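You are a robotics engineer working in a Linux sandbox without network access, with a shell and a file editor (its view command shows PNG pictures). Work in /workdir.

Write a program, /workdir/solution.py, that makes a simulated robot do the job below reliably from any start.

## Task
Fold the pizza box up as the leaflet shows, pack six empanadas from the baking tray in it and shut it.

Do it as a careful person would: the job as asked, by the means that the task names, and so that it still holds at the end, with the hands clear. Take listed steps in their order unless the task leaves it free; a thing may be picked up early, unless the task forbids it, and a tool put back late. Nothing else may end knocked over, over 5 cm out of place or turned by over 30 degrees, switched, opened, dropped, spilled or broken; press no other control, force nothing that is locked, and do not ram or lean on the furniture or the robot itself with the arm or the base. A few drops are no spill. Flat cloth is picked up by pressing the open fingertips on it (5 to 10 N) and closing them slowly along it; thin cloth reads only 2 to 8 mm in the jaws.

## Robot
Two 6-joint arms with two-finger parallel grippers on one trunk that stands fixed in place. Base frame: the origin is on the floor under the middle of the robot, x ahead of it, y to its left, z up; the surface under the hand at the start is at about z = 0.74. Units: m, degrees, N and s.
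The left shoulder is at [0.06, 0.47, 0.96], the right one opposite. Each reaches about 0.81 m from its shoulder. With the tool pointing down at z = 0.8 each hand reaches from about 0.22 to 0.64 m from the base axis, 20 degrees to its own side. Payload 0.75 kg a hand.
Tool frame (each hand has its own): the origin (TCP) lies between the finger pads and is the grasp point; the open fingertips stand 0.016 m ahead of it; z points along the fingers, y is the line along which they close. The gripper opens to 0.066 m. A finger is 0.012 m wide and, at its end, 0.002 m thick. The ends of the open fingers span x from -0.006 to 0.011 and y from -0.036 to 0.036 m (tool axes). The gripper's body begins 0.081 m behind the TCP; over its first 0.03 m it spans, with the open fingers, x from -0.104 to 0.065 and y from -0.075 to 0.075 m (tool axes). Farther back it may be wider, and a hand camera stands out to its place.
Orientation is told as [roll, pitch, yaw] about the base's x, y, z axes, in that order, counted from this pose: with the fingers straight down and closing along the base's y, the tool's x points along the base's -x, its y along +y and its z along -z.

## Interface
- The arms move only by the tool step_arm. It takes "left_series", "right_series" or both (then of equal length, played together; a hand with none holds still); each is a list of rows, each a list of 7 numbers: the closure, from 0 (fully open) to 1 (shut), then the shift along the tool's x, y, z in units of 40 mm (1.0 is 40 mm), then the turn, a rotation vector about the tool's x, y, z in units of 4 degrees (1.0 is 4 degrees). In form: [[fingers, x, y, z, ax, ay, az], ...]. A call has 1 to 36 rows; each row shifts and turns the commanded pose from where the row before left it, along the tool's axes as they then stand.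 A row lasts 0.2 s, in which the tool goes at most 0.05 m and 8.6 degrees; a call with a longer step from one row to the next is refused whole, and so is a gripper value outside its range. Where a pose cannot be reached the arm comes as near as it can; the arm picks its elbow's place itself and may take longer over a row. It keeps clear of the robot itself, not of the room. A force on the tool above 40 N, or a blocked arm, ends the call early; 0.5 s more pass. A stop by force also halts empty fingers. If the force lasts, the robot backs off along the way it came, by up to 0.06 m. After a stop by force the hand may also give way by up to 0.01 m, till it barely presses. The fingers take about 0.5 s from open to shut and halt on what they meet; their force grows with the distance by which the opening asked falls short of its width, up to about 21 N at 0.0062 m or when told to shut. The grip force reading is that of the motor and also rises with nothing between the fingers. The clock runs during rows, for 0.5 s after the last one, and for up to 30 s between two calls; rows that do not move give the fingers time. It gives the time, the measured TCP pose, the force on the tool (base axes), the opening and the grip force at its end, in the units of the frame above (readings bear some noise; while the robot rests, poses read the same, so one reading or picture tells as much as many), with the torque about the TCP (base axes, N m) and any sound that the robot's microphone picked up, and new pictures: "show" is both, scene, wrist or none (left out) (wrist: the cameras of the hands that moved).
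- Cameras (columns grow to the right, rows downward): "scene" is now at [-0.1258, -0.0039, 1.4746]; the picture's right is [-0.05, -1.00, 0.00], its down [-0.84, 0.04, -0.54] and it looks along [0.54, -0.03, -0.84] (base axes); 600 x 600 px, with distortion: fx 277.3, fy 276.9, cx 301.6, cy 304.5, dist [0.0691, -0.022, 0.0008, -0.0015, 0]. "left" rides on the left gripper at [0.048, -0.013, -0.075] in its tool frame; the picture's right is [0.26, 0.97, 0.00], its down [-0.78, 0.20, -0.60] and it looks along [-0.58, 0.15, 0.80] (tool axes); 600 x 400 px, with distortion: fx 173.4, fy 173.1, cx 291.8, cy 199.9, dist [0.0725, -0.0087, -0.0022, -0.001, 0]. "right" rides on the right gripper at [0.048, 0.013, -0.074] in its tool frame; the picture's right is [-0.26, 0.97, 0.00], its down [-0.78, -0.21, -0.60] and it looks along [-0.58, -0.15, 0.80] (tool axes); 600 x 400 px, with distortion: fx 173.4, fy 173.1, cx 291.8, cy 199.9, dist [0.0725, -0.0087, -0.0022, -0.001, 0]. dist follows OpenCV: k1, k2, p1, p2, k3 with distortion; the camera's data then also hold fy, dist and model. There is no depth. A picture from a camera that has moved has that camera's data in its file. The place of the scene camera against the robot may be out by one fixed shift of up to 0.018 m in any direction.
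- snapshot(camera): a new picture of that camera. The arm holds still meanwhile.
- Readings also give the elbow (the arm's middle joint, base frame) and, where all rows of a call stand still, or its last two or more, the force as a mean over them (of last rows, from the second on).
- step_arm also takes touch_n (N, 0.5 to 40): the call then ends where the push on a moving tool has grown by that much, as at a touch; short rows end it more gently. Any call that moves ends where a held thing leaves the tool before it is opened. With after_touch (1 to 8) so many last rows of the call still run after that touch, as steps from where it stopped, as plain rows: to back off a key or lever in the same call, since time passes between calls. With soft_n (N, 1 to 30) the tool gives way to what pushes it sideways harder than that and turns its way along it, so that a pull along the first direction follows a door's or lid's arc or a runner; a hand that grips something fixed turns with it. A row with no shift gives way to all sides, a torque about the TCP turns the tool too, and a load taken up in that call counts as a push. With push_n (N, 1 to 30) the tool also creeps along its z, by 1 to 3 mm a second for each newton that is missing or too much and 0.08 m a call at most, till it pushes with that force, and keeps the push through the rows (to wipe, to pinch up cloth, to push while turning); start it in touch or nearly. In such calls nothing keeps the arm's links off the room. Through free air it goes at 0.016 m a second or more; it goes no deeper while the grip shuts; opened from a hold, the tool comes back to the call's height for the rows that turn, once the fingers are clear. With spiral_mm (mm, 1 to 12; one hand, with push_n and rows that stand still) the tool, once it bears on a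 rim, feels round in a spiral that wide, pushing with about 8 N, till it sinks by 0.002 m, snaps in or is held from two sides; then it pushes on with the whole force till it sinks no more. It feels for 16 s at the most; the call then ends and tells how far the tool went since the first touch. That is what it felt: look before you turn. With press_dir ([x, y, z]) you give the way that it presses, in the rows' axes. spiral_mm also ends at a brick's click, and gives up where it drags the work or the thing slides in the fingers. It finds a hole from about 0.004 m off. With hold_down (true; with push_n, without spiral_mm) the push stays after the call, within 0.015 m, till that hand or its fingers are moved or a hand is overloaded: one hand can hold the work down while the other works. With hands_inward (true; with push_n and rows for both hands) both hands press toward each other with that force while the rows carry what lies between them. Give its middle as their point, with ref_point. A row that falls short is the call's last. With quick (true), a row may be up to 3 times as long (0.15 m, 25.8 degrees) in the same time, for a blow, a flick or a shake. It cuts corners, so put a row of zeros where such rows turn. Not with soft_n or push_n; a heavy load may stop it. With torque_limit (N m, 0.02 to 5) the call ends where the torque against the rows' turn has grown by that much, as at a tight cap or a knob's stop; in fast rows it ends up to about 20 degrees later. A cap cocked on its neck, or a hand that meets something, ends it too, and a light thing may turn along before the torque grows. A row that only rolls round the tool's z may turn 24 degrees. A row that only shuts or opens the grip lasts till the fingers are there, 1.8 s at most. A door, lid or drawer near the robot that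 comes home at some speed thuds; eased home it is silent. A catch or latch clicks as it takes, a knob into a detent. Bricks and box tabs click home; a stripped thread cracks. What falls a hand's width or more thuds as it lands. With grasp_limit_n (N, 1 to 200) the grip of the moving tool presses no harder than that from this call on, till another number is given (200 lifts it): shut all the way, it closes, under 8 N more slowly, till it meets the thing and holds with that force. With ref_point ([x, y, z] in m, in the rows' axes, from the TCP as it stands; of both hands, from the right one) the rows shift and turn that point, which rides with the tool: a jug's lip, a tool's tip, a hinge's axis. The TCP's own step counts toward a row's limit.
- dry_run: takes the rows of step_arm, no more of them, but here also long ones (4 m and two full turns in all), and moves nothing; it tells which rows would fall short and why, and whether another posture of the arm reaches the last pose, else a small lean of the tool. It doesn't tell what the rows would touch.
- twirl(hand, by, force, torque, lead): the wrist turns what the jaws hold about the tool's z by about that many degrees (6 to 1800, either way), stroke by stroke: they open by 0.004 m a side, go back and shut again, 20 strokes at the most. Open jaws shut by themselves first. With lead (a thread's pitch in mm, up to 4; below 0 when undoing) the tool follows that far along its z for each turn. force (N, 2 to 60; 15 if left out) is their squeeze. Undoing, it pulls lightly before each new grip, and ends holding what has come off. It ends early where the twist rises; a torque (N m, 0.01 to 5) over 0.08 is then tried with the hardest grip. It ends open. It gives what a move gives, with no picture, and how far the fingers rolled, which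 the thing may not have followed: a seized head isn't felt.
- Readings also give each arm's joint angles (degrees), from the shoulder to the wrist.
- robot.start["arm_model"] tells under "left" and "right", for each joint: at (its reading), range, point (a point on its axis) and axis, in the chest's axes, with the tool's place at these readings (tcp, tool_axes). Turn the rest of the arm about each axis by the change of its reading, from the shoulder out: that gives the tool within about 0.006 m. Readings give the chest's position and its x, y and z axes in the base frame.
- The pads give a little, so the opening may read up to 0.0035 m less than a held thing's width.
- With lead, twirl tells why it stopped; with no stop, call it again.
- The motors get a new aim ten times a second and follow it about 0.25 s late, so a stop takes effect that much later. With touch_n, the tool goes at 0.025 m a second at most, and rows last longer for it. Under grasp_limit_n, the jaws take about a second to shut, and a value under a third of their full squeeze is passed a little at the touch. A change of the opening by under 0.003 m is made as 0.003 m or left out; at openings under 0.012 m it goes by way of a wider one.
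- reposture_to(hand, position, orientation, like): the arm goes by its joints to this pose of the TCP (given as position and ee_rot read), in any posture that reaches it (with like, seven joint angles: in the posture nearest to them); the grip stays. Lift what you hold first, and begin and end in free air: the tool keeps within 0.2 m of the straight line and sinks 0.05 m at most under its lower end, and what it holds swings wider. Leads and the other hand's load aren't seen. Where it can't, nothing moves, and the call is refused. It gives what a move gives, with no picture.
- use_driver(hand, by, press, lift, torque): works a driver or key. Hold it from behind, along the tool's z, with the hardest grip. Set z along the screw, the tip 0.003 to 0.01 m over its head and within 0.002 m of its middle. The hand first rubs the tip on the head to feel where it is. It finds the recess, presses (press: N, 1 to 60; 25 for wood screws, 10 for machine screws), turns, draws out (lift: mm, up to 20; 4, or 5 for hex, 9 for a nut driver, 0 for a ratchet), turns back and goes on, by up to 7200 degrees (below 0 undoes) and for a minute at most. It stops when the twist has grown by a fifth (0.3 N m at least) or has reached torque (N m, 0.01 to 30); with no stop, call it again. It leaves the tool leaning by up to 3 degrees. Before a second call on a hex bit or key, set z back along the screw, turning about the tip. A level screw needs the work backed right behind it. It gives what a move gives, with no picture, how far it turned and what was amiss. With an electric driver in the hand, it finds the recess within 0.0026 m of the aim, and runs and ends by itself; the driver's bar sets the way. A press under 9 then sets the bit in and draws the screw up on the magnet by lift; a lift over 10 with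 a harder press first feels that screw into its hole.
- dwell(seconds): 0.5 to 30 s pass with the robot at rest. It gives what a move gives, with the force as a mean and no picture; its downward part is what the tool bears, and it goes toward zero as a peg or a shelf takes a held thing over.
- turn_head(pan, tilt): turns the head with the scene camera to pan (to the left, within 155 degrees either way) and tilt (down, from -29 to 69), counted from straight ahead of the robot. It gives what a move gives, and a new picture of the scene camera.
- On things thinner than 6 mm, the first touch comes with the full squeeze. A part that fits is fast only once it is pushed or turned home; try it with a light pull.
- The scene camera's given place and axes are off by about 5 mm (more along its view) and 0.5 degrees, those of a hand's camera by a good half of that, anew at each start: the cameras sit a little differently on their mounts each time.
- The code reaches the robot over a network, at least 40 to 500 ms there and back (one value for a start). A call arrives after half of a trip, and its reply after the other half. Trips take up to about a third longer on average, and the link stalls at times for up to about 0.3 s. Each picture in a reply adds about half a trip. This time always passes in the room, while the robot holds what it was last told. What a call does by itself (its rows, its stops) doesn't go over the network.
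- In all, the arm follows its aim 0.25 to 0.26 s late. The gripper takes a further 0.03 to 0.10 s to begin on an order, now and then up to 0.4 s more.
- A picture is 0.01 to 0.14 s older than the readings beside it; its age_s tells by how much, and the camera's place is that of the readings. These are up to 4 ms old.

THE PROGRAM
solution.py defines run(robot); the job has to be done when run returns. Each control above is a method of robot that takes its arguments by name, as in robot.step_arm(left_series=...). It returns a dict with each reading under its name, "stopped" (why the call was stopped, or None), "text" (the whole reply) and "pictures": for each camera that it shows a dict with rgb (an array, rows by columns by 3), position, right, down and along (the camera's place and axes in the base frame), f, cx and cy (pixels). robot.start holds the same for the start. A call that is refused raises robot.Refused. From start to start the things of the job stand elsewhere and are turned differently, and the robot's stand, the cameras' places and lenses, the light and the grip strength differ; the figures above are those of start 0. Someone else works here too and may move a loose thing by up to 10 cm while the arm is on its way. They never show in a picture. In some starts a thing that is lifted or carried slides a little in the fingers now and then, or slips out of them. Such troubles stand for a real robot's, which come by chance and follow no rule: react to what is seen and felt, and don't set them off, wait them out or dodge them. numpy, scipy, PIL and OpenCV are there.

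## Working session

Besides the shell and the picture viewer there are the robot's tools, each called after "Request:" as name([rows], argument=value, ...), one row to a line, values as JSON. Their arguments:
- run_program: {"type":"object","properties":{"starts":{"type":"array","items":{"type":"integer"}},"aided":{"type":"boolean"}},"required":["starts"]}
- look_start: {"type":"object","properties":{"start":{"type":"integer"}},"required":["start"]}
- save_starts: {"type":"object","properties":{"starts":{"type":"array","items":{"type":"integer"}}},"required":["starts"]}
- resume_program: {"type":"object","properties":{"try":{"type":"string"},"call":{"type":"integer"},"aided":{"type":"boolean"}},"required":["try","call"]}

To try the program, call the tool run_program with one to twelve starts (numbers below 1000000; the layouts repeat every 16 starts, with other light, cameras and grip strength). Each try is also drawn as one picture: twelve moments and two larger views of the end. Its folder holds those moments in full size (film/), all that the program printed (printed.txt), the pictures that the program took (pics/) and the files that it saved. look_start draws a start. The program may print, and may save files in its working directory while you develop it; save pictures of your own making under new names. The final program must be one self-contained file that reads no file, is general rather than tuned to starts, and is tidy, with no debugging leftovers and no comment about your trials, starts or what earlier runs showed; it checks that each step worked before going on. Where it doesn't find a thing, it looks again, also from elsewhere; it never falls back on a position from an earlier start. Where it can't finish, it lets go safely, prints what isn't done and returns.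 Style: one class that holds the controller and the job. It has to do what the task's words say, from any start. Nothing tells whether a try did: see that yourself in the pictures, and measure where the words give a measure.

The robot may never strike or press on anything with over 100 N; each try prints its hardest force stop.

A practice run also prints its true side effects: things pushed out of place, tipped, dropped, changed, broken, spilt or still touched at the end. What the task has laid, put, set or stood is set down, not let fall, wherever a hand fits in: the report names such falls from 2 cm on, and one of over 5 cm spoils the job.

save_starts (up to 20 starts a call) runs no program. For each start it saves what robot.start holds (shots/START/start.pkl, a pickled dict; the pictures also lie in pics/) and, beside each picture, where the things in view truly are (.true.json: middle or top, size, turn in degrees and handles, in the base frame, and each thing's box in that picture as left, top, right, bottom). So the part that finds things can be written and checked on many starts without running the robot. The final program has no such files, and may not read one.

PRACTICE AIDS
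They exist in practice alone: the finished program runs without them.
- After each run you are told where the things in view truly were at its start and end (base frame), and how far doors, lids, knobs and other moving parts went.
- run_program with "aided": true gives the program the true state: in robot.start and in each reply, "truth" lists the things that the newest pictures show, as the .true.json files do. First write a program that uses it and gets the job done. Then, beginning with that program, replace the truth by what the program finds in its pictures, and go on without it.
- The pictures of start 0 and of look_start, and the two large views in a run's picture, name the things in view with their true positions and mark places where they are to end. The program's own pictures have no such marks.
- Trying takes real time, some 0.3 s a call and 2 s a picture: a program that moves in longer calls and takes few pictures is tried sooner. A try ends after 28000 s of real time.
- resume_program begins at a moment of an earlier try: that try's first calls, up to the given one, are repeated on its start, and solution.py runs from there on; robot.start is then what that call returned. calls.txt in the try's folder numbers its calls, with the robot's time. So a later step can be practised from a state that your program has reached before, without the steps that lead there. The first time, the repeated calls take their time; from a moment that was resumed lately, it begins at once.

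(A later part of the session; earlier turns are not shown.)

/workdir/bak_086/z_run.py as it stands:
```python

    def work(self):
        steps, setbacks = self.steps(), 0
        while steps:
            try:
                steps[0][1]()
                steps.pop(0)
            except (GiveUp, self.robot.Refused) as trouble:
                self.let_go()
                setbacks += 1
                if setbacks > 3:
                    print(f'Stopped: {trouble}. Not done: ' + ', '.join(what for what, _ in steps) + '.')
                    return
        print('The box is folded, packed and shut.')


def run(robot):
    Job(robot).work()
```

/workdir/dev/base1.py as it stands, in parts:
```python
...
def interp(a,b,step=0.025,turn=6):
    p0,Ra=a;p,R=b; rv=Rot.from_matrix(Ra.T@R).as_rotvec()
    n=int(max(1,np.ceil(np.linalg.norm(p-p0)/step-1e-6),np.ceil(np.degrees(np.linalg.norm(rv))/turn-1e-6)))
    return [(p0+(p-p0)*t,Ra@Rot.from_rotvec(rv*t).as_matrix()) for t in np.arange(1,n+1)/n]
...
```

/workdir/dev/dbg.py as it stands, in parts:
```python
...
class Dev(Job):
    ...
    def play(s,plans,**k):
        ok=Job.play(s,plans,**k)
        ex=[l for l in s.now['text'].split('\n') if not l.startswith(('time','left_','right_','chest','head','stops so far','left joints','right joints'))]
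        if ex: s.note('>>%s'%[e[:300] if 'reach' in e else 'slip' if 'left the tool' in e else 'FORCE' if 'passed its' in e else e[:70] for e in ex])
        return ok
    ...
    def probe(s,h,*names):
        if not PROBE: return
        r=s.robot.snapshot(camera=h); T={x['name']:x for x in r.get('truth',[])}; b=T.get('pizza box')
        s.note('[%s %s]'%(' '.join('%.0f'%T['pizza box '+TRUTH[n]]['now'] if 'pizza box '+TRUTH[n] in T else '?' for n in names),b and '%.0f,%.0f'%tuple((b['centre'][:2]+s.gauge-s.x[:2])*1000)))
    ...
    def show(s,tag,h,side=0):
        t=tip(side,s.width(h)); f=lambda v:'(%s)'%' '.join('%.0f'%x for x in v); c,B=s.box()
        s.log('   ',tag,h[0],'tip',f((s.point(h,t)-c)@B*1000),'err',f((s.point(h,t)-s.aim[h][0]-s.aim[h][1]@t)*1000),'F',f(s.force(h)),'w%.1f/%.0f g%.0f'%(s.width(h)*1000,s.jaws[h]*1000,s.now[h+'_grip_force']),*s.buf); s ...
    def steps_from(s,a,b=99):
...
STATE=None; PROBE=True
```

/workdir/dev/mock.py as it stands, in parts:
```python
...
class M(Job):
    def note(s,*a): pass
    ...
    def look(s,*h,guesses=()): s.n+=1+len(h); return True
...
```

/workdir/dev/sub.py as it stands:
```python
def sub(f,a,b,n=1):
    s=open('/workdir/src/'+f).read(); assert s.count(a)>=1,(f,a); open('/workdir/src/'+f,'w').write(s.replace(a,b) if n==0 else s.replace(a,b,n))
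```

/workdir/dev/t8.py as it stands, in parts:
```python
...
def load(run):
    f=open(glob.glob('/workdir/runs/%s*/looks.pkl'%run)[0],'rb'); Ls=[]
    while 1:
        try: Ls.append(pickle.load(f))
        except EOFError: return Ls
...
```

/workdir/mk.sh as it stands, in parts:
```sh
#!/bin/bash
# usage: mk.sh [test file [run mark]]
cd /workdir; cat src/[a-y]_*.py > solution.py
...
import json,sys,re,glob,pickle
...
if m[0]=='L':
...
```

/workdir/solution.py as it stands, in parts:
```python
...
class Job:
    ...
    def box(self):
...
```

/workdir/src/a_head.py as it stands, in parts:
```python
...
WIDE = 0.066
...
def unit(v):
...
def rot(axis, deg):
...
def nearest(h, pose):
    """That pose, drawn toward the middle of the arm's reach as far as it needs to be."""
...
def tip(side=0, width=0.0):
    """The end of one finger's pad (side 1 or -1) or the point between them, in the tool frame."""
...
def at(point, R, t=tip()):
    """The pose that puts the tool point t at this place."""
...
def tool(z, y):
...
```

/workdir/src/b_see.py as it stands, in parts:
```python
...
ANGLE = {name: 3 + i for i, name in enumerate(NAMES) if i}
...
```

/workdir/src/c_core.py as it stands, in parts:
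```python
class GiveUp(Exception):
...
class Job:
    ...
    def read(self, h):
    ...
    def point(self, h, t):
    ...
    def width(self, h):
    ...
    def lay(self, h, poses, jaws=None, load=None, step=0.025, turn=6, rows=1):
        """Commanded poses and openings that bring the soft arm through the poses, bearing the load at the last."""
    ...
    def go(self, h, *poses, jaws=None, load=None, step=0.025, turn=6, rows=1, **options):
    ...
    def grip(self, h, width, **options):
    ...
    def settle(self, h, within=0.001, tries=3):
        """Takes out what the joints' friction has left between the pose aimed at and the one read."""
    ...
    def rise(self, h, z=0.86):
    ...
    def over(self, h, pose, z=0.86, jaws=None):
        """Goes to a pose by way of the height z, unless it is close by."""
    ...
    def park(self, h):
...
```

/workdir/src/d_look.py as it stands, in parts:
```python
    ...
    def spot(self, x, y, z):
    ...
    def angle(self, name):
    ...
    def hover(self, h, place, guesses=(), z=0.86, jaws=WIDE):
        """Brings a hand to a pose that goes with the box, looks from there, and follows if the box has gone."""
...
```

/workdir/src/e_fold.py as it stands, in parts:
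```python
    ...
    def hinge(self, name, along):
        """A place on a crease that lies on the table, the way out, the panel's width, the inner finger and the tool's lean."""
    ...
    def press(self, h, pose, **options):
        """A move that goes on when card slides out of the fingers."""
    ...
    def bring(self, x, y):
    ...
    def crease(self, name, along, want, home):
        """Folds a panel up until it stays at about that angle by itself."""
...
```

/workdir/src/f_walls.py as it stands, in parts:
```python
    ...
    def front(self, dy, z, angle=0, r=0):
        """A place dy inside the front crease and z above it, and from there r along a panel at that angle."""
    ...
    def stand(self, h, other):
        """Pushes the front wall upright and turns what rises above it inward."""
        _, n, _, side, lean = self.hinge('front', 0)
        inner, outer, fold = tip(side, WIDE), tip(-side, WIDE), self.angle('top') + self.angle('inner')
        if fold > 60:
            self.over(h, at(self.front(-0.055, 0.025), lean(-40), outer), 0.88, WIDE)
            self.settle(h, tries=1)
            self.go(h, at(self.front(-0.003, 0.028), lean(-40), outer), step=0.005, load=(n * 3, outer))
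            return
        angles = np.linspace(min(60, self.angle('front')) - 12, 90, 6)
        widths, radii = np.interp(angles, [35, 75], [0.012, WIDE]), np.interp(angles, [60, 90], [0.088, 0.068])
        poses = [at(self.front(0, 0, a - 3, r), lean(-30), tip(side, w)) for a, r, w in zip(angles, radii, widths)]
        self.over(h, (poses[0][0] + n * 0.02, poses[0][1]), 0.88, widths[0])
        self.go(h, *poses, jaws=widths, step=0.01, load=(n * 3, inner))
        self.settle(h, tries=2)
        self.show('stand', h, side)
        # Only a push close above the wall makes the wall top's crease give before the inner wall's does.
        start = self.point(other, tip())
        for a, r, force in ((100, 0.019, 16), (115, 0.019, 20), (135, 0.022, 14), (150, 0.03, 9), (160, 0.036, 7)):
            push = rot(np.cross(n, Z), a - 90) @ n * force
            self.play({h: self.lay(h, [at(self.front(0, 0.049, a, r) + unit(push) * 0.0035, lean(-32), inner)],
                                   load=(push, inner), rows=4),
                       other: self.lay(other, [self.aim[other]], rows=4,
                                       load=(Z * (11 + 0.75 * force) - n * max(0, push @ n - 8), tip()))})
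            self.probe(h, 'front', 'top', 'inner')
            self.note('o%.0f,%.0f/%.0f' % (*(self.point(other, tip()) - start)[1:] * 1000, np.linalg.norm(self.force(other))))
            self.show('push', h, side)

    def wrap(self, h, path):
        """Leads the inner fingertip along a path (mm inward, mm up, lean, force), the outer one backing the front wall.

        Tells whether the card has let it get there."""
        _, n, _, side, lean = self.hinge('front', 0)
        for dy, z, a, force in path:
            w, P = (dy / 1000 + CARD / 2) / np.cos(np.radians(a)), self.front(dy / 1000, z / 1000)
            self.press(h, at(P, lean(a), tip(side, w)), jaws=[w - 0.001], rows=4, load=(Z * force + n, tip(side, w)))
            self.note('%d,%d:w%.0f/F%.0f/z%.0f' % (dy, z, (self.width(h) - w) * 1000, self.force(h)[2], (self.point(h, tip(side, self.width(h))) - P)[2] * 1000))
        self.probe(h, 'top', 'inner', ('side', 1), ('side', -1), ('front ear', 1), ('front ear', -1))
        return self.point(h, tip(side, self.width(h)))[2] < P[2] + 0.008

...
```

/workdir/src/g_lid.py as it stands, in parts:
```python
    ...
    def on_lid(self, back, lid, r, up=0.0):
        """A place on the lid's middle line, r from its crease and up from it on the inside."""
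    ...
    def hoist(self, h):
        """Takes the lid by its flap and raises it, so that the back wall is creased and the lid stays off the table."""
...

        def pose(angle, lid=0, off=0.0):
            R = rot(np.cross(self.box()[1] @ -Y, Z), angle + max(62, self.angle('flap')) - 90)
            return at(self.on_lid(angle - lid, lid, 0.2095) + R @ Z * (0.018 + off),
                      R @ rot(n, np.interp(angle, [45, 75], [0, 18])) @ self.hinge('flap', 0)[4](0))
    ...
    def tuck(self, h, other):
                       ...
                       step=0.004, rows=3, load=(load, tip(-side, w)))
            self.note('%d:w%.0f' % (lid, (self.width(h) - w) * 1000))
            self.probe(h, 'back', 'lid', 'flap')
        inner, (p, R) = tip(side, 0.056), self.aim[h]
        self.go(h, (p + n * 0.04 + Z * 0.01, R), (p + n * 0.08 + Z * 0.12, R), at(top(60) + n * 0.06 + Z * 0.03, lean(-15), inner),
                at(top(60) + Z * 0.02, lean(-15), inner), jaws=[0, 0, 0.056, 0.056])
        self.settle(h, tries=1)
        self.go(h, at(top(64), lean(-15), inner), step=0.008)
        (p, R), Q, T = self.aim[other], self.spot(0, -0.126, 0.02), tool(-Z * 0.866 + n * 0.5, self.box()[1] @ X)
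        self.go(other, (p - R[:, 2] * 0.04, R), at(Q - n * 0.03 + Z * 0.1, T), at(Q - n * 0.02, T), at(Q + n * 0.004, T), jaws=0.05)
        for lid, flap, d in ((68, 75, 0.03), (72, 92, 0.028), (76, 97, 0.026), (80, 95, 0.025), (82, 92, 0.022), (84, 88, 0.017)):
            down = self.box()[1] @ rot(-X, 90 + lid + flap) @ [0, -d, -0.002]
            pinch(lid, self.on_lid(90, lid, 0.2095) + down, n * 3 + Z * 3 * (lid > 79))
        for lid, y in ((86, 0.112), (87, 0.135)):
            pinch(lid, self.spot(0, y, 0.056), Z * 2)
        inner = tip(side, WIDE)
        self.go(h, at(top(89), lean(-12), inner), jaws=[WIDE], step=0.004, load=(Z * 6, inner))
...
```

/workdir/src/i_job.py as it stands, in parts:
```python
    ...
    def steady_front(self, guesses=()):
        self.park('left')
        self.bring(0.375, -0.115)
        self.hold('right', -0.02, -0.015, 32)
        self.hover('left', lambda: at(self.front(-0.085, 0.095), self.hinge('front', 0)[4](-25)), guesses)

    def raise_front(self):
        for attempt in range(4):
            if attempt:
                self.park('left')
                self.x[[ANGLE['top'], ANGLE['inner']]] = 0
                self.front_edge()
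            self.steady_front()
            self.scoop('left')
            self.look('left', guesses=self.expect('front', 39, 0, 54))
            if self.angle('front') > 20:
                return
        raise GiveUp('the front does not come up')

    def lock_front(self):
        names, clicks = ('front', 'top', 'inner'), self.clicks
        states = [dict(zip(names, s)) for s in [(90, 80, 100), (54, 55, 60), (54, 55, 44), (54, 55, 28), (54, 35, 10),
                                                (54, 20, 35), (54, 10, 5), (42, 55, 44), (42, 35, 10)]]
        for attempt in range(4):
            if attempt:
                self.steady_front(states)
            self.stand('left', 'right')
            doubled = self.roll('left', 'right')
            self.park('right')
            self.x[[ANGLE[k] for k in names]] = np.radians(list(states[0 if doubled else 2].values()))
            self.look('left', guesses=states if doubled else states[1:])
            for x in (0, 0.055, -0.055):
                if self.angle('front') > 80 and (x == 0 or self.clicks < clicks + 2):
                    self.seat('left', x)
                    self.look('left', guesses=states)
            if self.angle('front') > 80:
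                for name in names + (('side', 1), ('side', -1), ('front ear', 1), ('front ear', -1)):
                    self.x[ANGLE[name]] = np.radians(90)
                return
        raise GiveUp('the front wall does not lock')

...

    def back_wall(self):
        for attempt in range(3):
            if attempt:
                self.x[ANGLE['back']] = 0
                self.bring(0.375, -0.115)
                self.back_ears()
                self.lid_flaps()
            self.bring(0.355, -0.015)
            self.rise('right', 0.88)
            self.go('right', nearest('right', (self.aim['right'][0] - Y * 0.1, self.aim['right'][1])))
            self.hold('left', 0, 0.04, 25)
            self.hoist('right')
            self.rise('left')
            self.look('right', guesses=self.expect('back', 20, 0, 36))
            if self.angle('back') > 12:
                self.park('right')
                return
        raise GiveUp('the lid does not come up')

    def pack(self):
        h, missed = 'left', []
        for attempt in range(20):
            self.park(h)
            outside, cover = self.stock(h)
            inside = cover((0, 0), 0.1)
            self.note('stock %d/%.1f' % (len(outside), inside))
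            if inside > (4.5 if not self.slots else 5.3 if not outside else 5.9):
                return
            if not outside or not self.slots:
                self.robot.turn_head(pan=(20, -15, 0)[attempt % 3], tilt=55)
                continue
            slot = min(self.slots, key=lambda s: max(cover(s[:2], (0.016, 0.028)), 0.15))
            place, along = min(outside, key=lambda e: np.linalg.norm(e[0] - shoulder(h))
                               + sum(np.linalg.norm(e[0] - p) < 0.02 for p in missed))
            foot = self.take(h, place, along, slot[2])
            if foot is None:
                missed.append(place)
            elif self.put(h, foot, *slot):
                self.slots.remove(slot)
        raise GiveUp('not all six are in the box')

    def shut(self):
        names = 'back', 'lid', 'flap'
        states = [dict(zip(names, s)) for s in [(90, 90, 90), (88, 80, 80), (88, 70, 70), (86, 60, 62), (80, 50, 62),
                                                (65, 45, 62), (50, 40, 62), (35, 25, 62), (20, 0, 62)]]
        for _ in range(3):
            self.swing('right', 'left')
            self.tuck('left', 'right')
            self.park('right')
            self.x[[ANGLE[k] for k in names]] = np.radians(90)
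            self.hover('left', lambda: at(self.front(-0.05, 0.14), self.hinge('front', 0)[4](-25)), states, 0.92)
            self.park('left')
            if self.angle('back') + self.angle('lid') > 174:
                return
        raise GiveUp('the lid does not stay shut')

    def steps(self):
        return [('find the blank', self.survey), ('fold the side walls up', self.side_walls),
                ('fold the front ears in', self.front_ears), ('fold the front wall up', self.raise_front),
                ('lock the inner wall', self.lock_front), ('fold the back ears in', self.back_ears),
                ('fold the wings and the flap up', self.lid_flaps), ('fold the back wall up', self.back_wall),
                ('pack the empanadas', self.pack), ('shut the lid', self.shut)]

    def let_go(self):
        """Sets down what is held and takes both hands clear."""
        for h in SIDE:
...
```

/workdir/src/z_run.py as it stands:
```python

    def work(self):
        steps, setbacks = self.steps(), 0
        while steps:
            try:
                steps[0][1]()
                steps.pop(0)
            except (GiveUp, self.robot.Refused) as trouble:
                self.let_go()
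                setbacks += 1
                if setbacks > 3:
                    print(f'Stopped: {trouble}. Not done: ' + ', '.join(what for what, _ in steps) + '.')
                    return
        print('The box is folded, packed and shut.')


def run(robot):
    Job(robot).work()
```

```bash
cd /workdir && python3 - <<'P'
import sys; sys.path.insert(0,'dev')
from sub import sub
sub('f_walls.py','''        """Pushes the front wall upright and turns what rises above it inward."""''','''        """Pushes the front wall upright and turns what rises above it inward; tells whether nothing stopped that."""''')
sub('f_walls.py','''            self.go(h, at(self.front(-0.003, 0.028), lean(-40), outer), step=0.005, load=(n * 3, outer))
            return
''','''            return self.go(h, at(self.front(-0.003, 0.028), lean(-40), outer), step=0.005, load=(n * 3, outer))
''')
s=open('src/f_walls.py').read()
a=s.index("        start = self.point(other, tip())\n"); b=s.index("    def wrap(")
s=s[:a]+'''        spare = np.clip(33 - np.linalg.norm(self.force(other)), 0, 9)
        for a, r, force in ((100, 0.017, 16), (115, 0.017, 21), (130, 0.019, 20), (145, 0.025, 14), (160, 0.036, 7)):
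            push = rot(np.cross(n, Z), a - 90) @ n * force
            pose = at(self.front(0, 0.049, a, r) + unit(push) * 0.0035, lean(-32), inner)
            hold = Z * (15 + spare * force / 20) - n * max(0, push @ n - 15)
            if not self.play({h: self.lay(h, [pose], load=(push, inner), rows=4),
                              other: self.lay(other, [self.aim[other]], load=(hold, tip()), rows=4)}):
                return False
            self.probe(h, 'front', 'top', 'inner')
            self.note('o%.0f' % np.linalg.norm(self.force(other)))
            self.show('push', h, side)
        return True

'''+s[b:]
open('src/f_walls.py','w').write(s)

sub('i_job.py','''        self.park('left')
        self.bring(0.375, -0.115)
        self.hold('right', -0.02, -0.015, 32)
''','''        self.park('left')
        if guesses:
            self.rise('right')
            self.look('right', guesses=guesses)
        self.bring(0.375, -0.115)
        self.hold('right', -0.02, -0.015, 32)
''')
sub('i_job.py','''(54, 10, 5), (42, 55, 44), (42, 35, 10)]]''','''(54, 10, 5), (42, 55, 44), (42, 35, 10), (42, 5, 8)]]''')
sub('i_job.py','''        for attempt in range(4):
            if attempt:
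                self.steady_front(states)
            self.stand('left', 'right')
            doubled''','''        for attempt in range(4):
            if attempt or not self.load['right'][0].any():
                self.steady_front(states)
            if not self.stand('left', 'right'):
                continue
            doubled''')

s=open('src/g_lid.py').read()
a=s.index("        def pose(angle, lid=0, off=0.0):"); b=s.index("        (p, R), Q, T = self.aim[other]")
s=s[:a]+'''        def pose(angle, lid, off=0.0):
            R = rot(np.cross(self.box()[1] @ -Y, Z), angle + max(62, self.angle('flap')) - 90)
            return at(self.on_lid(angle - lid, lid, 0.2095) + R @ Z * (0.018 + off),
                      R @ rot(n, np.interp(angle, [45, 75], [0, 18])) @ self.hinge('flap', 0)[4](0))
        now = lambda off=0.0: pose(self.angle('back') + self.angle('lid'), self.angle('lid'), off)
        self.hover(h, lambda: now(0.07))
        self.go(h, now(0.04), jaws=0.04)
        self.settle(h, tries=2)
        self.go(h, now())
        self.settle(h, tries=1)
        self.grip(h, 0)
        self.show('flap', h)
        if self.width(h) > 0.0004:
            # A pull along the lid keeps its crease from giving in place of the back wall's.
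            start, lid = self.angle('back') + self.angle('lid'), self.angle('lid')
            for part in np.split(np.linspace(start + 5, 80, 18), 3):
                pull = rot(np.cross(n, Z), part[-1]) @ -n * np.interp(part[-1], [25, 55], [1, 4])
                self.go(h, *[pose(a, np.interp(a - start, [0, 30], [lid, 13])) for a in part], step=0.012, load=(pull, tip()))
                self.probe(h, 'back', 'lid', 'flap')
                self.show('hoist', h)
            self.go(h, *[pose(a, 0) for a in np.arange(70, 23, -4)], step=0.012)
            self.x[[ANGLE['back'], ANGLE['lid']]] = np.radians([26, 0])
        self.grip(h, 0.04)
        self.go(h, now(0.07))

    def swing(self, h, stop):
        """Carries the lid over on the back of one hand's shut fingers, while the other keeps the box from sliding."""
        brace = lambda y, z: at(self.spot(0, y, z), tool(-Z - self.box()[1] @ Y, self.box()[1] @ Y))
        self.hover(stop, lambda: brace(0.126, 0.11), z=0.88)
        self.go(stop, brace(0.126, 0.03), jaws=0, grasp_limit_n=200)
        self.settle(stop, tries=1)
        self.go(stop, brace(0.116, 0.03))
        R, back, lid = self.hinge('flap', 0)[4](-45), self.angle('back'), self.angle('lid')
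        if back + lid > 70:
            # Once both creases are soft, only a push low on the lid stands the back wall up.
            start = self.on_lid(back, lid, 0.015) - self.box()[1] @ Y * 0.08
            path = [(a, lid, 0.015) for a in np.linspace(back - 10, 90, 8)]
            path += [(90, lid + (60 - lid) * f, 0.015 + 0.085 * f) for f in np.linspace(0.1, 1, 8)]
        else:
            start, angles = self.on_lid(0, 0, 0.26, 0.03), np.r_[np.linspace(back + lid - 3, 125, 29), np.linspace(129, 150, 7)]
            lids = np.maximum(np.clip(0.2 * angles, lid, max(lid, 12)), angles - 90)
            path = zip(angles - lids, lids, np.interp(angles, [110, 140], [0.188, 0.1]))
        self.over(h, at(start, R), 0.95, 0)
        path = [at(self.on_lid(*place, -0.003), R) for place in path]
        self.go(h, path[0])
        self.go(h, *path[1:], step=0.012)
        self.show('swung', h)
        self.probe(stop, 'back', 'lid', 'flap', ('wing', 1), ('wing', -1))
        (p, R), n = self.aim[stop], self.box()[1] @ Y
        self.go(stop, (p + n * 0.04 + Z * 0.01, R), (p + n * 0.08 + Z * 0.12, R))

    def tuck(self, h, other):
        """Lowers the lid with one finger while the second bends the flap in behind the front wall."""
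        _, n, _, side, lean = self.hinge('front', 0)
        top = lambda lid: self.on_lid(90, lid, 0.185, -0.002)

        def pinch(lid, place, load):
            gap = place - top(lid)
            w = np.linalg.norm(gap)
            self.press(h, at(top(lid), lean(np.degrees(np.arcsin(gap[2] / w))), tip(side, w)), jaws=[min(w, WIDE)],
                       step=0.004, rows=3, load=(load, tip(-side, w)))
            self.note('%d:w%.0f' % (lid, (self.width(h) - w) * 1000))
            self.probe(h, 'back', 'lid', 'flap')
        inner, start = tip(side, 0.044), min(52, self.angle('lid') - 4)
        self.go(h, at(top(start) + n * 0.08 + Z * 0.04, lean(-15), inner), at(top(start) + Z * 0.03, lean(-10), inner), jaws=0.044)
        self.settle(h, tries=1)
        self.go(h, at(top(start + 3), lean(-6), inner), at(top(64), lean(-10), inner), step=0.008)
        self.probe(h, 'back', 'lid', 'flap')
'''+s[b:]
open('src/g_lid.py','w').write(s)

s=open('src/i_job.py').read()
a=s.index("    def back_wall(self):"); b=s.index("    def pack(self):")
s=s[:a]+'''    def back_wall(self):
        states = [dict(back=back, lid=lid) for back, lid in ((30, 0), (20, 0), (15, 8), (8, 16), (0, 22), (9, 0), (0, 0))]
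        for attempt in range(3):
            if attempt and self.angle('back') + self.angle('lid') < 8:
                self.x[[ANGLE['back'], ANGLE['lid']]] = 0
                self.bring(0.375, -0.115)
                self.back_ears()
                self.lid_flaps()
            if self.angle('back') + self.angle('lid') < 8:
                self.bring(0.355, -0.015)
                self.rise('right', 0.88)
                self.go('right', nearest('right', (self.aim['right'][0] - Y * 0.1, self.aim['right'][1])))
            self.hold('left', 0, -0.01, 30)
            self.hoist('right')
            self.rise('left')
            self.x[ANGLE['back']] *= 0.7
            self.look('right', guesses=states)
            if self.angle('back') > 9 and self.angle('back') + self.angle('lid') > 12:
                self.park('right')
                return
        raise GiveUp('the lid does not come up')

'''+s[b:]
a=s.index("    def shut(self):"); b=s.index("    def steps(self):")
s=s[:a]+'''    def shut(self):
        names = 'back', 'lid', 'flap'
        states = [dict(zip(names, s)) for s in [(90, 90, 90), (88, 80, 80), (88, 68, 65), (90, 57, 60), (88, 48, 60), (75, 55, 60),
                                                (60, 48, 60), (50, 40, 60), (35, 25, 60), (18, 0, 60), (5, 20, 60)]]

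        def inspect(*expected):
            self.x[[ANGLE[k] for k in names]] = np.radians(expected)
            self.hover('left', lambda: at(self.front(-0.06, 0.15), self.hinge('front', 0)[4](-25)), states, 0.9, 0.044)
            return self.angle('back') + self.angle('lid')
        for _ in range(3):
            self.swing('right', 'left')
            if inspect(90, 57, 60) > 130 and self.angle('back') > 76:
                self.tuck('left', 'right')
            else:
                p, R = self.aim['right']
                self.go('right', (p - self.box()[1] @ Y * 0.22 + Z * 0.02, R), step=0.012)
            self.park('right')
            done = inspect(90, 90, 90) > 174
            self.park('left')
            if done:
                return
        raise GiveUp('the lid does not stay shut')

'''+s[b:]
open('src/i_job.py','w').write(s)
P
cat > dev/t_hoist.py <<'P'
class T(Dev):
    def steps(s): return [('survey',s.survey),('flap',lambda: s.crease('flap', 0, 58, (0.365, -0.04))),('back',s.back_wall)]
    def back_ears(s): pass
    def lid_flaps(s): s.crease('flap', 0, 58, (0.365, -0.04))
def run(robot):
    T(robot,STATE).steps_from(0)
P
python3 dev/mock.py 0 7 1 2>&1 | tail -20; cat dev/mock.py | head -70
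```

```text
   back_ears>hold>hover>over>travel near 0.146
   back_ears>hold>hover>over near 0.096
   back_ears>hold>pin_box>over near 0.106
   back_ears>hold>pin_box>settle near 0.108
   back_ears>hold>pin_box near 0.124
   back_ears>sweep>hover>over>rise near 0.165
   pack>take2>take>over>travel near 0.138
   pack>take2>take>over near 0.135
   pack>take2>take near 0.139
   pack>take2>take>settle near 0.138
   pack>take2>take>grip near 0.163
   pack>take2>take>rise near 0.154
   pack>put>hover>over>travel near 0.133
   pack>put>hover>over near 0.077
   shut>swing>hover>over>rise near 0.074
   shut>swing>hover>over>travel near 0.092
   shut>swing>over right reach [ 0.167 -0.29   0.903] [ 81. -45.  80. -60.  27. 173.]
   shut>swing right reach [ 0.145 -0.213  0.93 ] [  94.  -28.   66.  -66.   34. -170.]
   shut>tuck right reach [ 0.315 -0.046  0.886] [  63.   16.   29.  -89.   11. -168.]
   shut>tuck>rise right reach [ 0.236 -0.122  0.786] [  68.   19.   44. -102.   10.  -58.]
import glob,sys,pickle,traceback,os
exec(''.join(open(f).read() for f in sorted(glob.glob('/workdir/src/[a-y]_*.py'))))
class Refused(Exception): pass
class Mock:
    Refused=Refused
    def __init__(s,st):
        s.start=pickle.load(open(f'/workdir/shots/{st}/start.pkl','rb')); s.now=dict(s.start); s.rows=0; s.calls=0; s.bad={}
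        s.p={h:(np.array(s.now[h+'_position']),Rot.from_euler('xyz',s.now[h+'_ee_rot'],degrees=True).as_matrix()@DOWN) for h in SIDE}
    def out(s):
        for h in SIDE:
            q=ik(h,*s.p[h]); p,R=s.p[h] if q is None else fk(h,q+yielding(h,q))
            low=min((p+R@tip(k,s.now[h+'_opening']))[2] for k in(1,-1)); p=p+Z*max(0,TABLE+0.002-low)
            s.now[h+'_position']=p; s.now[h+'_ee_rot']=Rot.from_matrix(R@DOWN).as_euler('xyz',degrees=True)
        s.now['stopped']=None; s.now['text']=''; return dict(s.now)
    def flag(s,what):
        st=[f.name for f in traceback.extract_stack() if f.name not in('<module>','step_arm','play','go','flag','<lambda>')]
        s.bad.setdefault('>'.join(st)+' '+what[0],what[1:])
    def step_arm(s,**k):
        s.calls+=1
        for h in SIDE:
            for r in k.get(h+'_series',[]):
                p,R=s.p[h]; r=np.array(r); assert np.linalg.norm(r[1:4])*0.04<=0.05 and np.linalg.norm(r[4:])*4<=8.6
                s.p[h]=p+R@r[1:4]*0.04,R@Rot.from_rotvec(np.radians(r[4:]*4)).as_matrix(); s.rows+=1
                s.now[h+'_opening']=max((1-r[0])*WIDE,s.floor())
                if not reachable(h,s.p[h]): q=ik(h,*s.p[h]); s.flag((h+' reach',s.p[h][0].round(3),None if q is None else np.degrees(q).round()))
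                body=lambda h:s.p[h][0]-s.p[h][1][:,2]*0.11
                d=np.linalg.norm(body('left')-body('right'))
                if d<0.17: s.flag(('near',round(d,3)))
        return s.out()
    def floor(s):
        names=[f.name for f in traceback.extract_stack()]
        return 0.008 if 'roll' in names else 0.035 if {'take','put'}&set(names) else 0.002
    def reposture_to(s,hand,position,orientation,like):
        s.p[hand]=np.array(position),Rot.from_euler('xyz',orientation,degrees=True).as_matrix()@DOWN; return s.out()
    def turn_head(s,**k): pass
    def dwell(s,**k): return s.out()
class M(Job):
    def note(s,*a): pass
    show=probe=trail=spotted=note
    def look(s,*h,guesses=()): s.n+=1+len(h); return True
    def view(s,name): s.n+=1; return name
    def survey(s):
        for h in SIDE: s.park(h)
    def stock(s,h):
        o,c=Job.stock(s,h); return o,lambda m,half: len(GONE) if half==0.1 else 0
    def lift(s,*a,**k): Job.lift(s,*a,**k); return 56
def crust(view,x): return np.zeros((400,700),np.uint8)
def pastries(mask):
    T=json.load(open(f'/workdir/shots/{ST}/pics/000_scene.true.json'))['things']
    E=[(np.r_[t['centre'][:2],TABLE],rot(Z,t['yaw'])@X) for t in T if t['name']=='empanada']
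    return [e for i,e in enumerate(E) if i not in GONE]
import json
for ST in map(int,sys.argv[1:]):
    r=Mock(ST); j=M(r); j.n=0; GONE=set(); j.x[:3]=(0.304,-0.234,-0.785) if ST%16==1 else (0.43,-0.1,0.1*(ST%2))
    def put(*a):
        ok=Job.put(j,*a); return ok
    take=j.take
    def take2(h,place,*a):
        f=take(h,place,*a); T=json.load(open(f'/workdir/shots/{ST}/pics/000_scene.true.json'))['things']
        GONE.add(int(np.argmin([np.linalg.norm(t['centre'][:2]-place[:2]) for t in T if t['name']=='empanada']))); return f
    j.take=take2
    for what,step in j.steps():
        try: step()
        except GiveUp as e: print(ST,'GIVEUP',what,e,[f.name+':%d'%f.lineno for f in traceback.extract_tb(e.__traceback__)][1:])
    print(ST,'calls',r.calls,'rows',r.rows,'pics',j.n)
    for k,v in r.bad.items(): print('  ',k,*v)
```

```bash
cd /workdir && python3 dev/mock.py 0 7 2>&1 | cut -c1-160; ./mk.sh dev/t_hoist.py
```

```text
0 calls 731 rows 2896 pics 146
   front_ears>sweep near 0.168
7 calls 748 rows 2980 pics 148
   front_ears>sweep near 0.168
   pack>take2>take left reach [0.311 0.234 0.767] [-49.  19.  46.  53.  12. -81.]
   pack>take2>take>settle left reach [0.318 0.226 0.771] [-49.  19.  45.  53.  12. -81.]
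   pack>take2>take>grip left reach [0.318 0.226 0.771] [-49.  19.  45.  53.  12. -81.]
```

Request:
run_program(starts=[82,80,64,66,68,69,70,72,74,78,79,89], aided=true)

```text
start 82: the program ran to its end; ended at 246 s after 173 calls; force stops 0; side effects: none; picture: runs/087_start82/film.png
truly, at the start (base frame, m): pizza box middle [0.43, -0.1, 0.741], turned -180.0 degrees; empanada middle [0.496, 0.244, 0.757], turned -11.0 degrees; pizza box inside top [0.43, -0.102, 0.743], turned -180.0 degrees; empanada middle [0.579, 0.223, 0.757], turned 163.0 degrees; empanada middle [0.412, 0.265, 0.757], turned -19.0 degrees; empanada middle [0.514, 0.318, 0.757], turned 170.0 degrees; empanada middle [0.598, 0.297, 0.757], turned -21.0 degrees; empanada middle [0.431, 0.339, 0.757], turned -8.0 degrees; pizza box right front ear middle [0.299, 0.037, 0.741], turned to -0.0 degrees (shut 90.0, open 0.0); pizza box right side middle [0.299, -0.1, 0.741], turned to 0.0 degrees (shut 90.0, open 0.0); pizza box front wall middle [0.43, 0.036, 0.741], turned to -0.0 degrees (shut 90.0, open 0.0); pizza box wall top middle [0.43, 0.064, 0.741], turned to 0.0 degrees (shut 90.0, open 0.0); pizza box inner wall middle [0.43, 0.091, 0.741], turned to 0.0 degrees (shut 90.0, open 0.0); baking tray middle [0.505, 0.281, 0.746], turned -104.0 degrees; pizza box right back ear middle [0.299, -0.236, 0.741], turned to 0.0 degrees (shut 90.0, open 0.0); pizza box back wall middle [0.43, -0.237, 0.741], turned to -0.0 degrees (shut 90.0, open 0.0)
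truly, at the end (base frame, m): pizza box middle [0.36, -0.016, 0.741], turned 176.0 degrees; empanada middle [0.496, 0.244, 0.757], turned -11.0 degrees; pizza box inside top [0.36, -0.018, 0.743], turned 176.0 degrees; empanada middle [0.579, 0.223, 0.757], turned 163.0 degrees; empanada middle [0.412, 0.265, 0.757], turned -19.0 degrees; empanada middle [0.514, 0.318, 0.757], turned 170.0 degrees; empanada middle [0.598, 0.297, 0.757], turned -21.0 degrees; empanada middle [0.431, 0.339, 0.757], turned -8.0 degrees; pizza box left side middle [0.491, -0.025, 0.742], turned to 0.0 degrees (shut 90.0, open 0.0); pizza box back wall middle [0.352, -0.151, 0.749], turned to 17.4 degrees (shut 90.0, open 0.0); pizza box front wall middle [0.369, 0.12, 0.742], turned to 0.0 degrees (shut 90.0, open 0.0); pizza box right side middle [0.229, -0.008, 0.742], turned to 0.1 degrees (shut 90.0, open 0.0); pizza box wall top middle [0.371, 0.148, 0.742], turned to -0.0 degrees (shut 90.0, open 0.0); pizza box left back ear middle [0.482, -0.16, 0.742], turned to 0.1 degrees (shut 90.0, open 0.0); pizza box left front ear middle [0.5, 0.112, 0.742], turned to 0.1 degrees (shut 90.0, open 0.0); pizza box lid flap middle [0.336, -0.385, 0.831], turned to 58.6 degrees (shut 90.0, open 0.0)
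truly, parts that move: pizza box right front ear turns from 90 (shut) to 0 (open) degrees: -0 at the start, -0 to -0 on the way, -0 at the end; pizza box right side turns from 90 (shut) to 0 (open) degrees: 0 at the start, 0 to 0.1 on the way, 0.1 at the end; pizza box front wall turns from 90 (shut) to 0 (open) degrees: -0 at the start, -0 to -0 on the way, 0 at the end; pizza box wall top turns from 90 (shut) to 0 (open) degrees: 0 at the start, 0 to 0 on the way, -0 at the end; pizza box inner wall turns from 90 (shut) to 0 (open) degrees: 0 at the start, 0 to 0 on the way, -0 at the end; pizza box right back ear turns from 90 (shut) to 0 (open) degrees: 0 at the start, 0 to 0.1 on the way, 0.1 at the end; pizza box back wall turns from 90 (shut) to 0 (open) degrees: -0 at the start, -0.3 to 67.7 on the way, 17.4 at the end; pizza box lid flap turns from 90 (shut) to 0 (open) degrees: 0 at the start, 0 to 108.5 on the way, 58.6 at the end

start 80: the program ran to its end; ended at 229 s after 158 calls; force stops 0; side effects: none; picture: runs/087_start80/film.png
truly, at the start (base frame, m): pizza box middle [0.43, -0.1, 0.741], turned -180.0 degrees; empanada middle [0.49, 0.329, 0.757], turned -161.0 degrees; pizza box inside top [0.43, -0.102, 0.743], turned -180.0 degrees; empanada middle [0.427, 0.233, 0.757], turned 10.0 degrees; empanada middle [0.407, 0.307, 0.757], turned 21.0 degrees; empanada middle [0.51, 0.255, 0.757], turned 18.0 degrees; empanada middle [0.593, 0.277, 0.757], turned -168.0 degrees; empanada middle [0.574, 0.351, 0.757], turned 8.0 degrees; baking tray middle [0.5, 0.292, 0.746], turned -75.0 degrees; pizza box right front ear middle [0.299, 0.037, 0.741], turned to -0.0 degrees (shut 90.0, open 0.0); pizza box right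 side middle [0.299, -0.1, 0.741], turned to 0.0 degrees (shut 90.0, open 0.0); pizza box front wall middle [0.43, 0.036, 0.741], turned to -0.0 degrees (shut 90.0, open 0.0); pizza box inner wall middle [0.43, 0.091, 0.741], turned to 0.0 degrees (shut 90.0, open 0.0); pizza box wall top middle [0.43, 0.064, 0.741], turned to 0.0 degrees (shut 90.0, open 0.0); pizza box right back ear middle [0.299, -0.236, 0.741], turned to 0.0 degrees (shut 90.0, open 0.0); pizza box back wall middle [0.43, -0.237, 0.741], turned to -0.0 degrees (shut 90.0, open 0.0)
truly, at the end (base frame, m): pizza box middle [0.354, -0.014, 0.741], turned 176.0 degrees; empanada middle [0.495, 0.344, 0.757], turned -166.0 degrees; pizza box inside top [0.354, -0.015, 0.743], turned 176.0 degrees; empanada middle [0.424, 0.254, 0.757], turned 5.0 degrees; empanada middle [0.411, 0.329, 0.757], turned 16.0 degrees; empanada middle [0.509, 0.269, 0.757], turned 13.0 degrees; empanada middle [0.593, 0.284, 0.757], turned -173.0 degrees; empanada middle [0.58, 0.359, 0.757], turned 3.0 degrees; pizza box left side middle [0.485, -0.022, 0.742], turned to 0.0 degrees (shut 90.0, open 0.0); pizza box back wall middle [0.346, -0.149, 0.749], turned to 18.0 degrees (shut 90.0, open 0.0); pizza box front wall middle [0.363, 0.122, 0.742], turned to 0.0 degrees (shut 90.0, open 0.0); pizza box right side middle [0.223, -0.005, 0.742], turned to 0.1 degrees (shut 90.0, open 0.0); pizza box wall top middle [0.365, 0.15, 0.742], turned to -0.0 degrees (shut 90.0, open 0.0); pizza box left back ear middle [0.476, -0.158, 0.742], turned to 0.0 degrees (shut 90.0, open 0.0); pizza box left front ear middle [0.494, 0.115, 0.742], turned to 0.0 degrees (shut 90.0, open 0.0); pizza box lid flap middle [0.331, -0.381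, 0.835], turned to 59.0 degrees (shut 90.0, open 0.0)
truly, parts that move: pizza box right front ear turns from 90 (shut) to 0 (open) degrees: -0 at the start, -0 to -0 on the way, 0 at the end; pizza box right side turns from 90 (shut) to 0 (open) degrees: 0 at the start, 0 to 0.1 on the way, 0.1 at the end; pizza box front wall turns from 90 (shut) to 0 (open) degrees: -0 at the start, -0 to -0 on the way, 0 at the end; pizza box inner wall turns from 90 (shut) to 0 (open) degrees: 0 at the start, 0 to 0 on the way, 0 at the end; pizza box wall top turns from 90 (shut) to 0 (open) degrees: 0 at the start, 0 to 0 on the way, -0 at the end; pizza box right back ear turns from 90 (shut) to 0 (open) degrees: 0 at the start, 0 to 0 on the way, 0 at the end; pizza box back wall turns from 90 (shut) to 0 (open) degrees: -0 at the start, -0.1 to 67.2 on the way, 18 at the end; pizza box lid flap turns from 90 (shut) to 0 (open) degrees: 0 at the start, 0 to 111 on the way, 59 at the end

start 64: the program ran to its end; ended at 235 s after 176 calls; force stops 0; side effects: none; picture: runs/087_start64/film.png
truly, at the start (base frame, m): pizza box middle [0.43, -0.1, 0.741], turned -180.0 degrees; empanada middle [0.49, 0.329, 0.757], turned -161.0 degrees; pizza box inside top [0.43, -0.102, 0.743], turned -180.0 degrees; empanada middle [0.427, 0.233, 0.757], turned 10.0 degrees; empanada middle [0.407, 0.307, 0.757], turned 21.0 degrees; empanada middle [0.51, 0.255, 0.757], turned 18.0 degrees; empanada middle [0.593, 0.277, 0.757], turned -168.0 degrees; empanada middle [0.574, 0.351, 0.757], turned 8.0 degrees; pizza box right side middle [0.299, -0.1, 0.741], turned to 0.0 degrees (shut 90.0, open 0.0); pizza box right front ear middle [0.299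, 0.037, 0.741], turned to -0.0 degrees (shut 90.0, open 0.0); pizza box front wall middle [0.43, 0.036, 0.741], turned to -0.0 degrees (shut 90.0, open 0.0); pizza box wall top middle [0.43, 0.064, 0.741], turned to 0.0 degrees (shut 90.0, open 0.0); pizza box inner wall middle [0.43, 0.091, 0.741], turned to 0.0 degrees (shut 90.0, open 0.0); baking tray middle [0.5, 0.292, 0.746], turned -75.0 degrees; pizza box right back ear middle [0.299, -0.236, 0.741], turned to 0.0 degrees (shut 90.0, open 0.0); pizza box back wall middle [0.43, -0.237, 0.741], turned to -0.0 degrees (shut 90.0, open 0.0)
truly, at the end (base frame, m): pizza box middle [0.355, -0.011, 0.741], turned 176.0 degrees; empanada middle [0.494, 0.34, 0.757], turned -164.0 degrees; pizza box inside top [0.355, -0.013, 0.743], turned 176.0 degrees; empanada middle [0.425, 0.246, 0.757], turned 9.0 degrees; empanada middle [0.409, 0.321, 0.757], turned 18.0 degrees; empanada middle [0.509, 0.266, 0.757], turned 15.0 degrees; empanada middle [0.594, 0.284, 0.757], turned -173.0 degrees; empanada middle [0.579, 0.358, 0.757], turned 4.0 degrees; pizza box left side middle [0.486, -0.021, 0.742], turned to 0.1 degrees (shut 90.0, open 0.0); pizza box back wall middle [0.345, -0.146, 0.748], turned to 15.9 degrees (shut 90.0, open 0.0); pizza box right side middle [0.225, -0.001, 0.742], turned to 0.0 degrees (shut 90.0, open 0.0); pizza box front wall middle [0.366, 0.125, 0.742], turned to 0.1 degrees (shut 90.0, open 0.0); pizza box wall top middle [0.368, 0.153, 0.742], turned to -0.0 degrees (shut 90.0, open 0.0); pizza box left back ear middle [0.475, -0.157, 0.742], turned to 0.2 degrees (shut 90.0, open 0.0); pizza box left front ear middle [0.497, 0.116, 0.742], turned to 0.1 degrees (shut 90.0,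 open 0.0); pizza box right back ear middle [0.214, -0.136, 0.742], turned to 0.1 degrees (shut 90.0, open 0.0)
truly, parts that move: pizza box right side turns from 90 (shut) to 0 (open) degrees: 0 at the start, 0 to 0 on the way, 0 at the end; pizza box right front ear turns from 90 (shut) to 0 (open) degrees: -0 at the start, -0 to 0.1 on the way, 0.1 at the end; pizza box front wall turns from 90 (shut) to 0 (open) degrees: -0 at the start, -0 to 0.1 on the way, 0.1 at the end; pizza box wall top turns from 90 (shut) to 0 (open) degrees: 0 at the start, 0 to 0 on the way, -0 at the end; pizza box inner wall turns from 90 (shut) to 0 (open) degrees: 0 at the start, 0 to 0 on the way, 0 at the end; pizza box right back ear turns from 90 (shut) to 0 (open) degrees: 0 at the start, 0 to 0.1 on the way, 0.1 at the end; pizza box back wall turns from 90 (shut) to 0 (open) degrees: -0 at the start, -0.2 to 66 on the way, 15.9 at the end; pizza box lid flap turns from 90 (shut) to 0 (open) degrees: 0 at the start, 0 to 111.5 on the way, 59.7 at the end

start 66: the program ran to its end; ended at 227 s after 168 calls; force stops 0; side effects: none; picture: runs/087_start66/film.png
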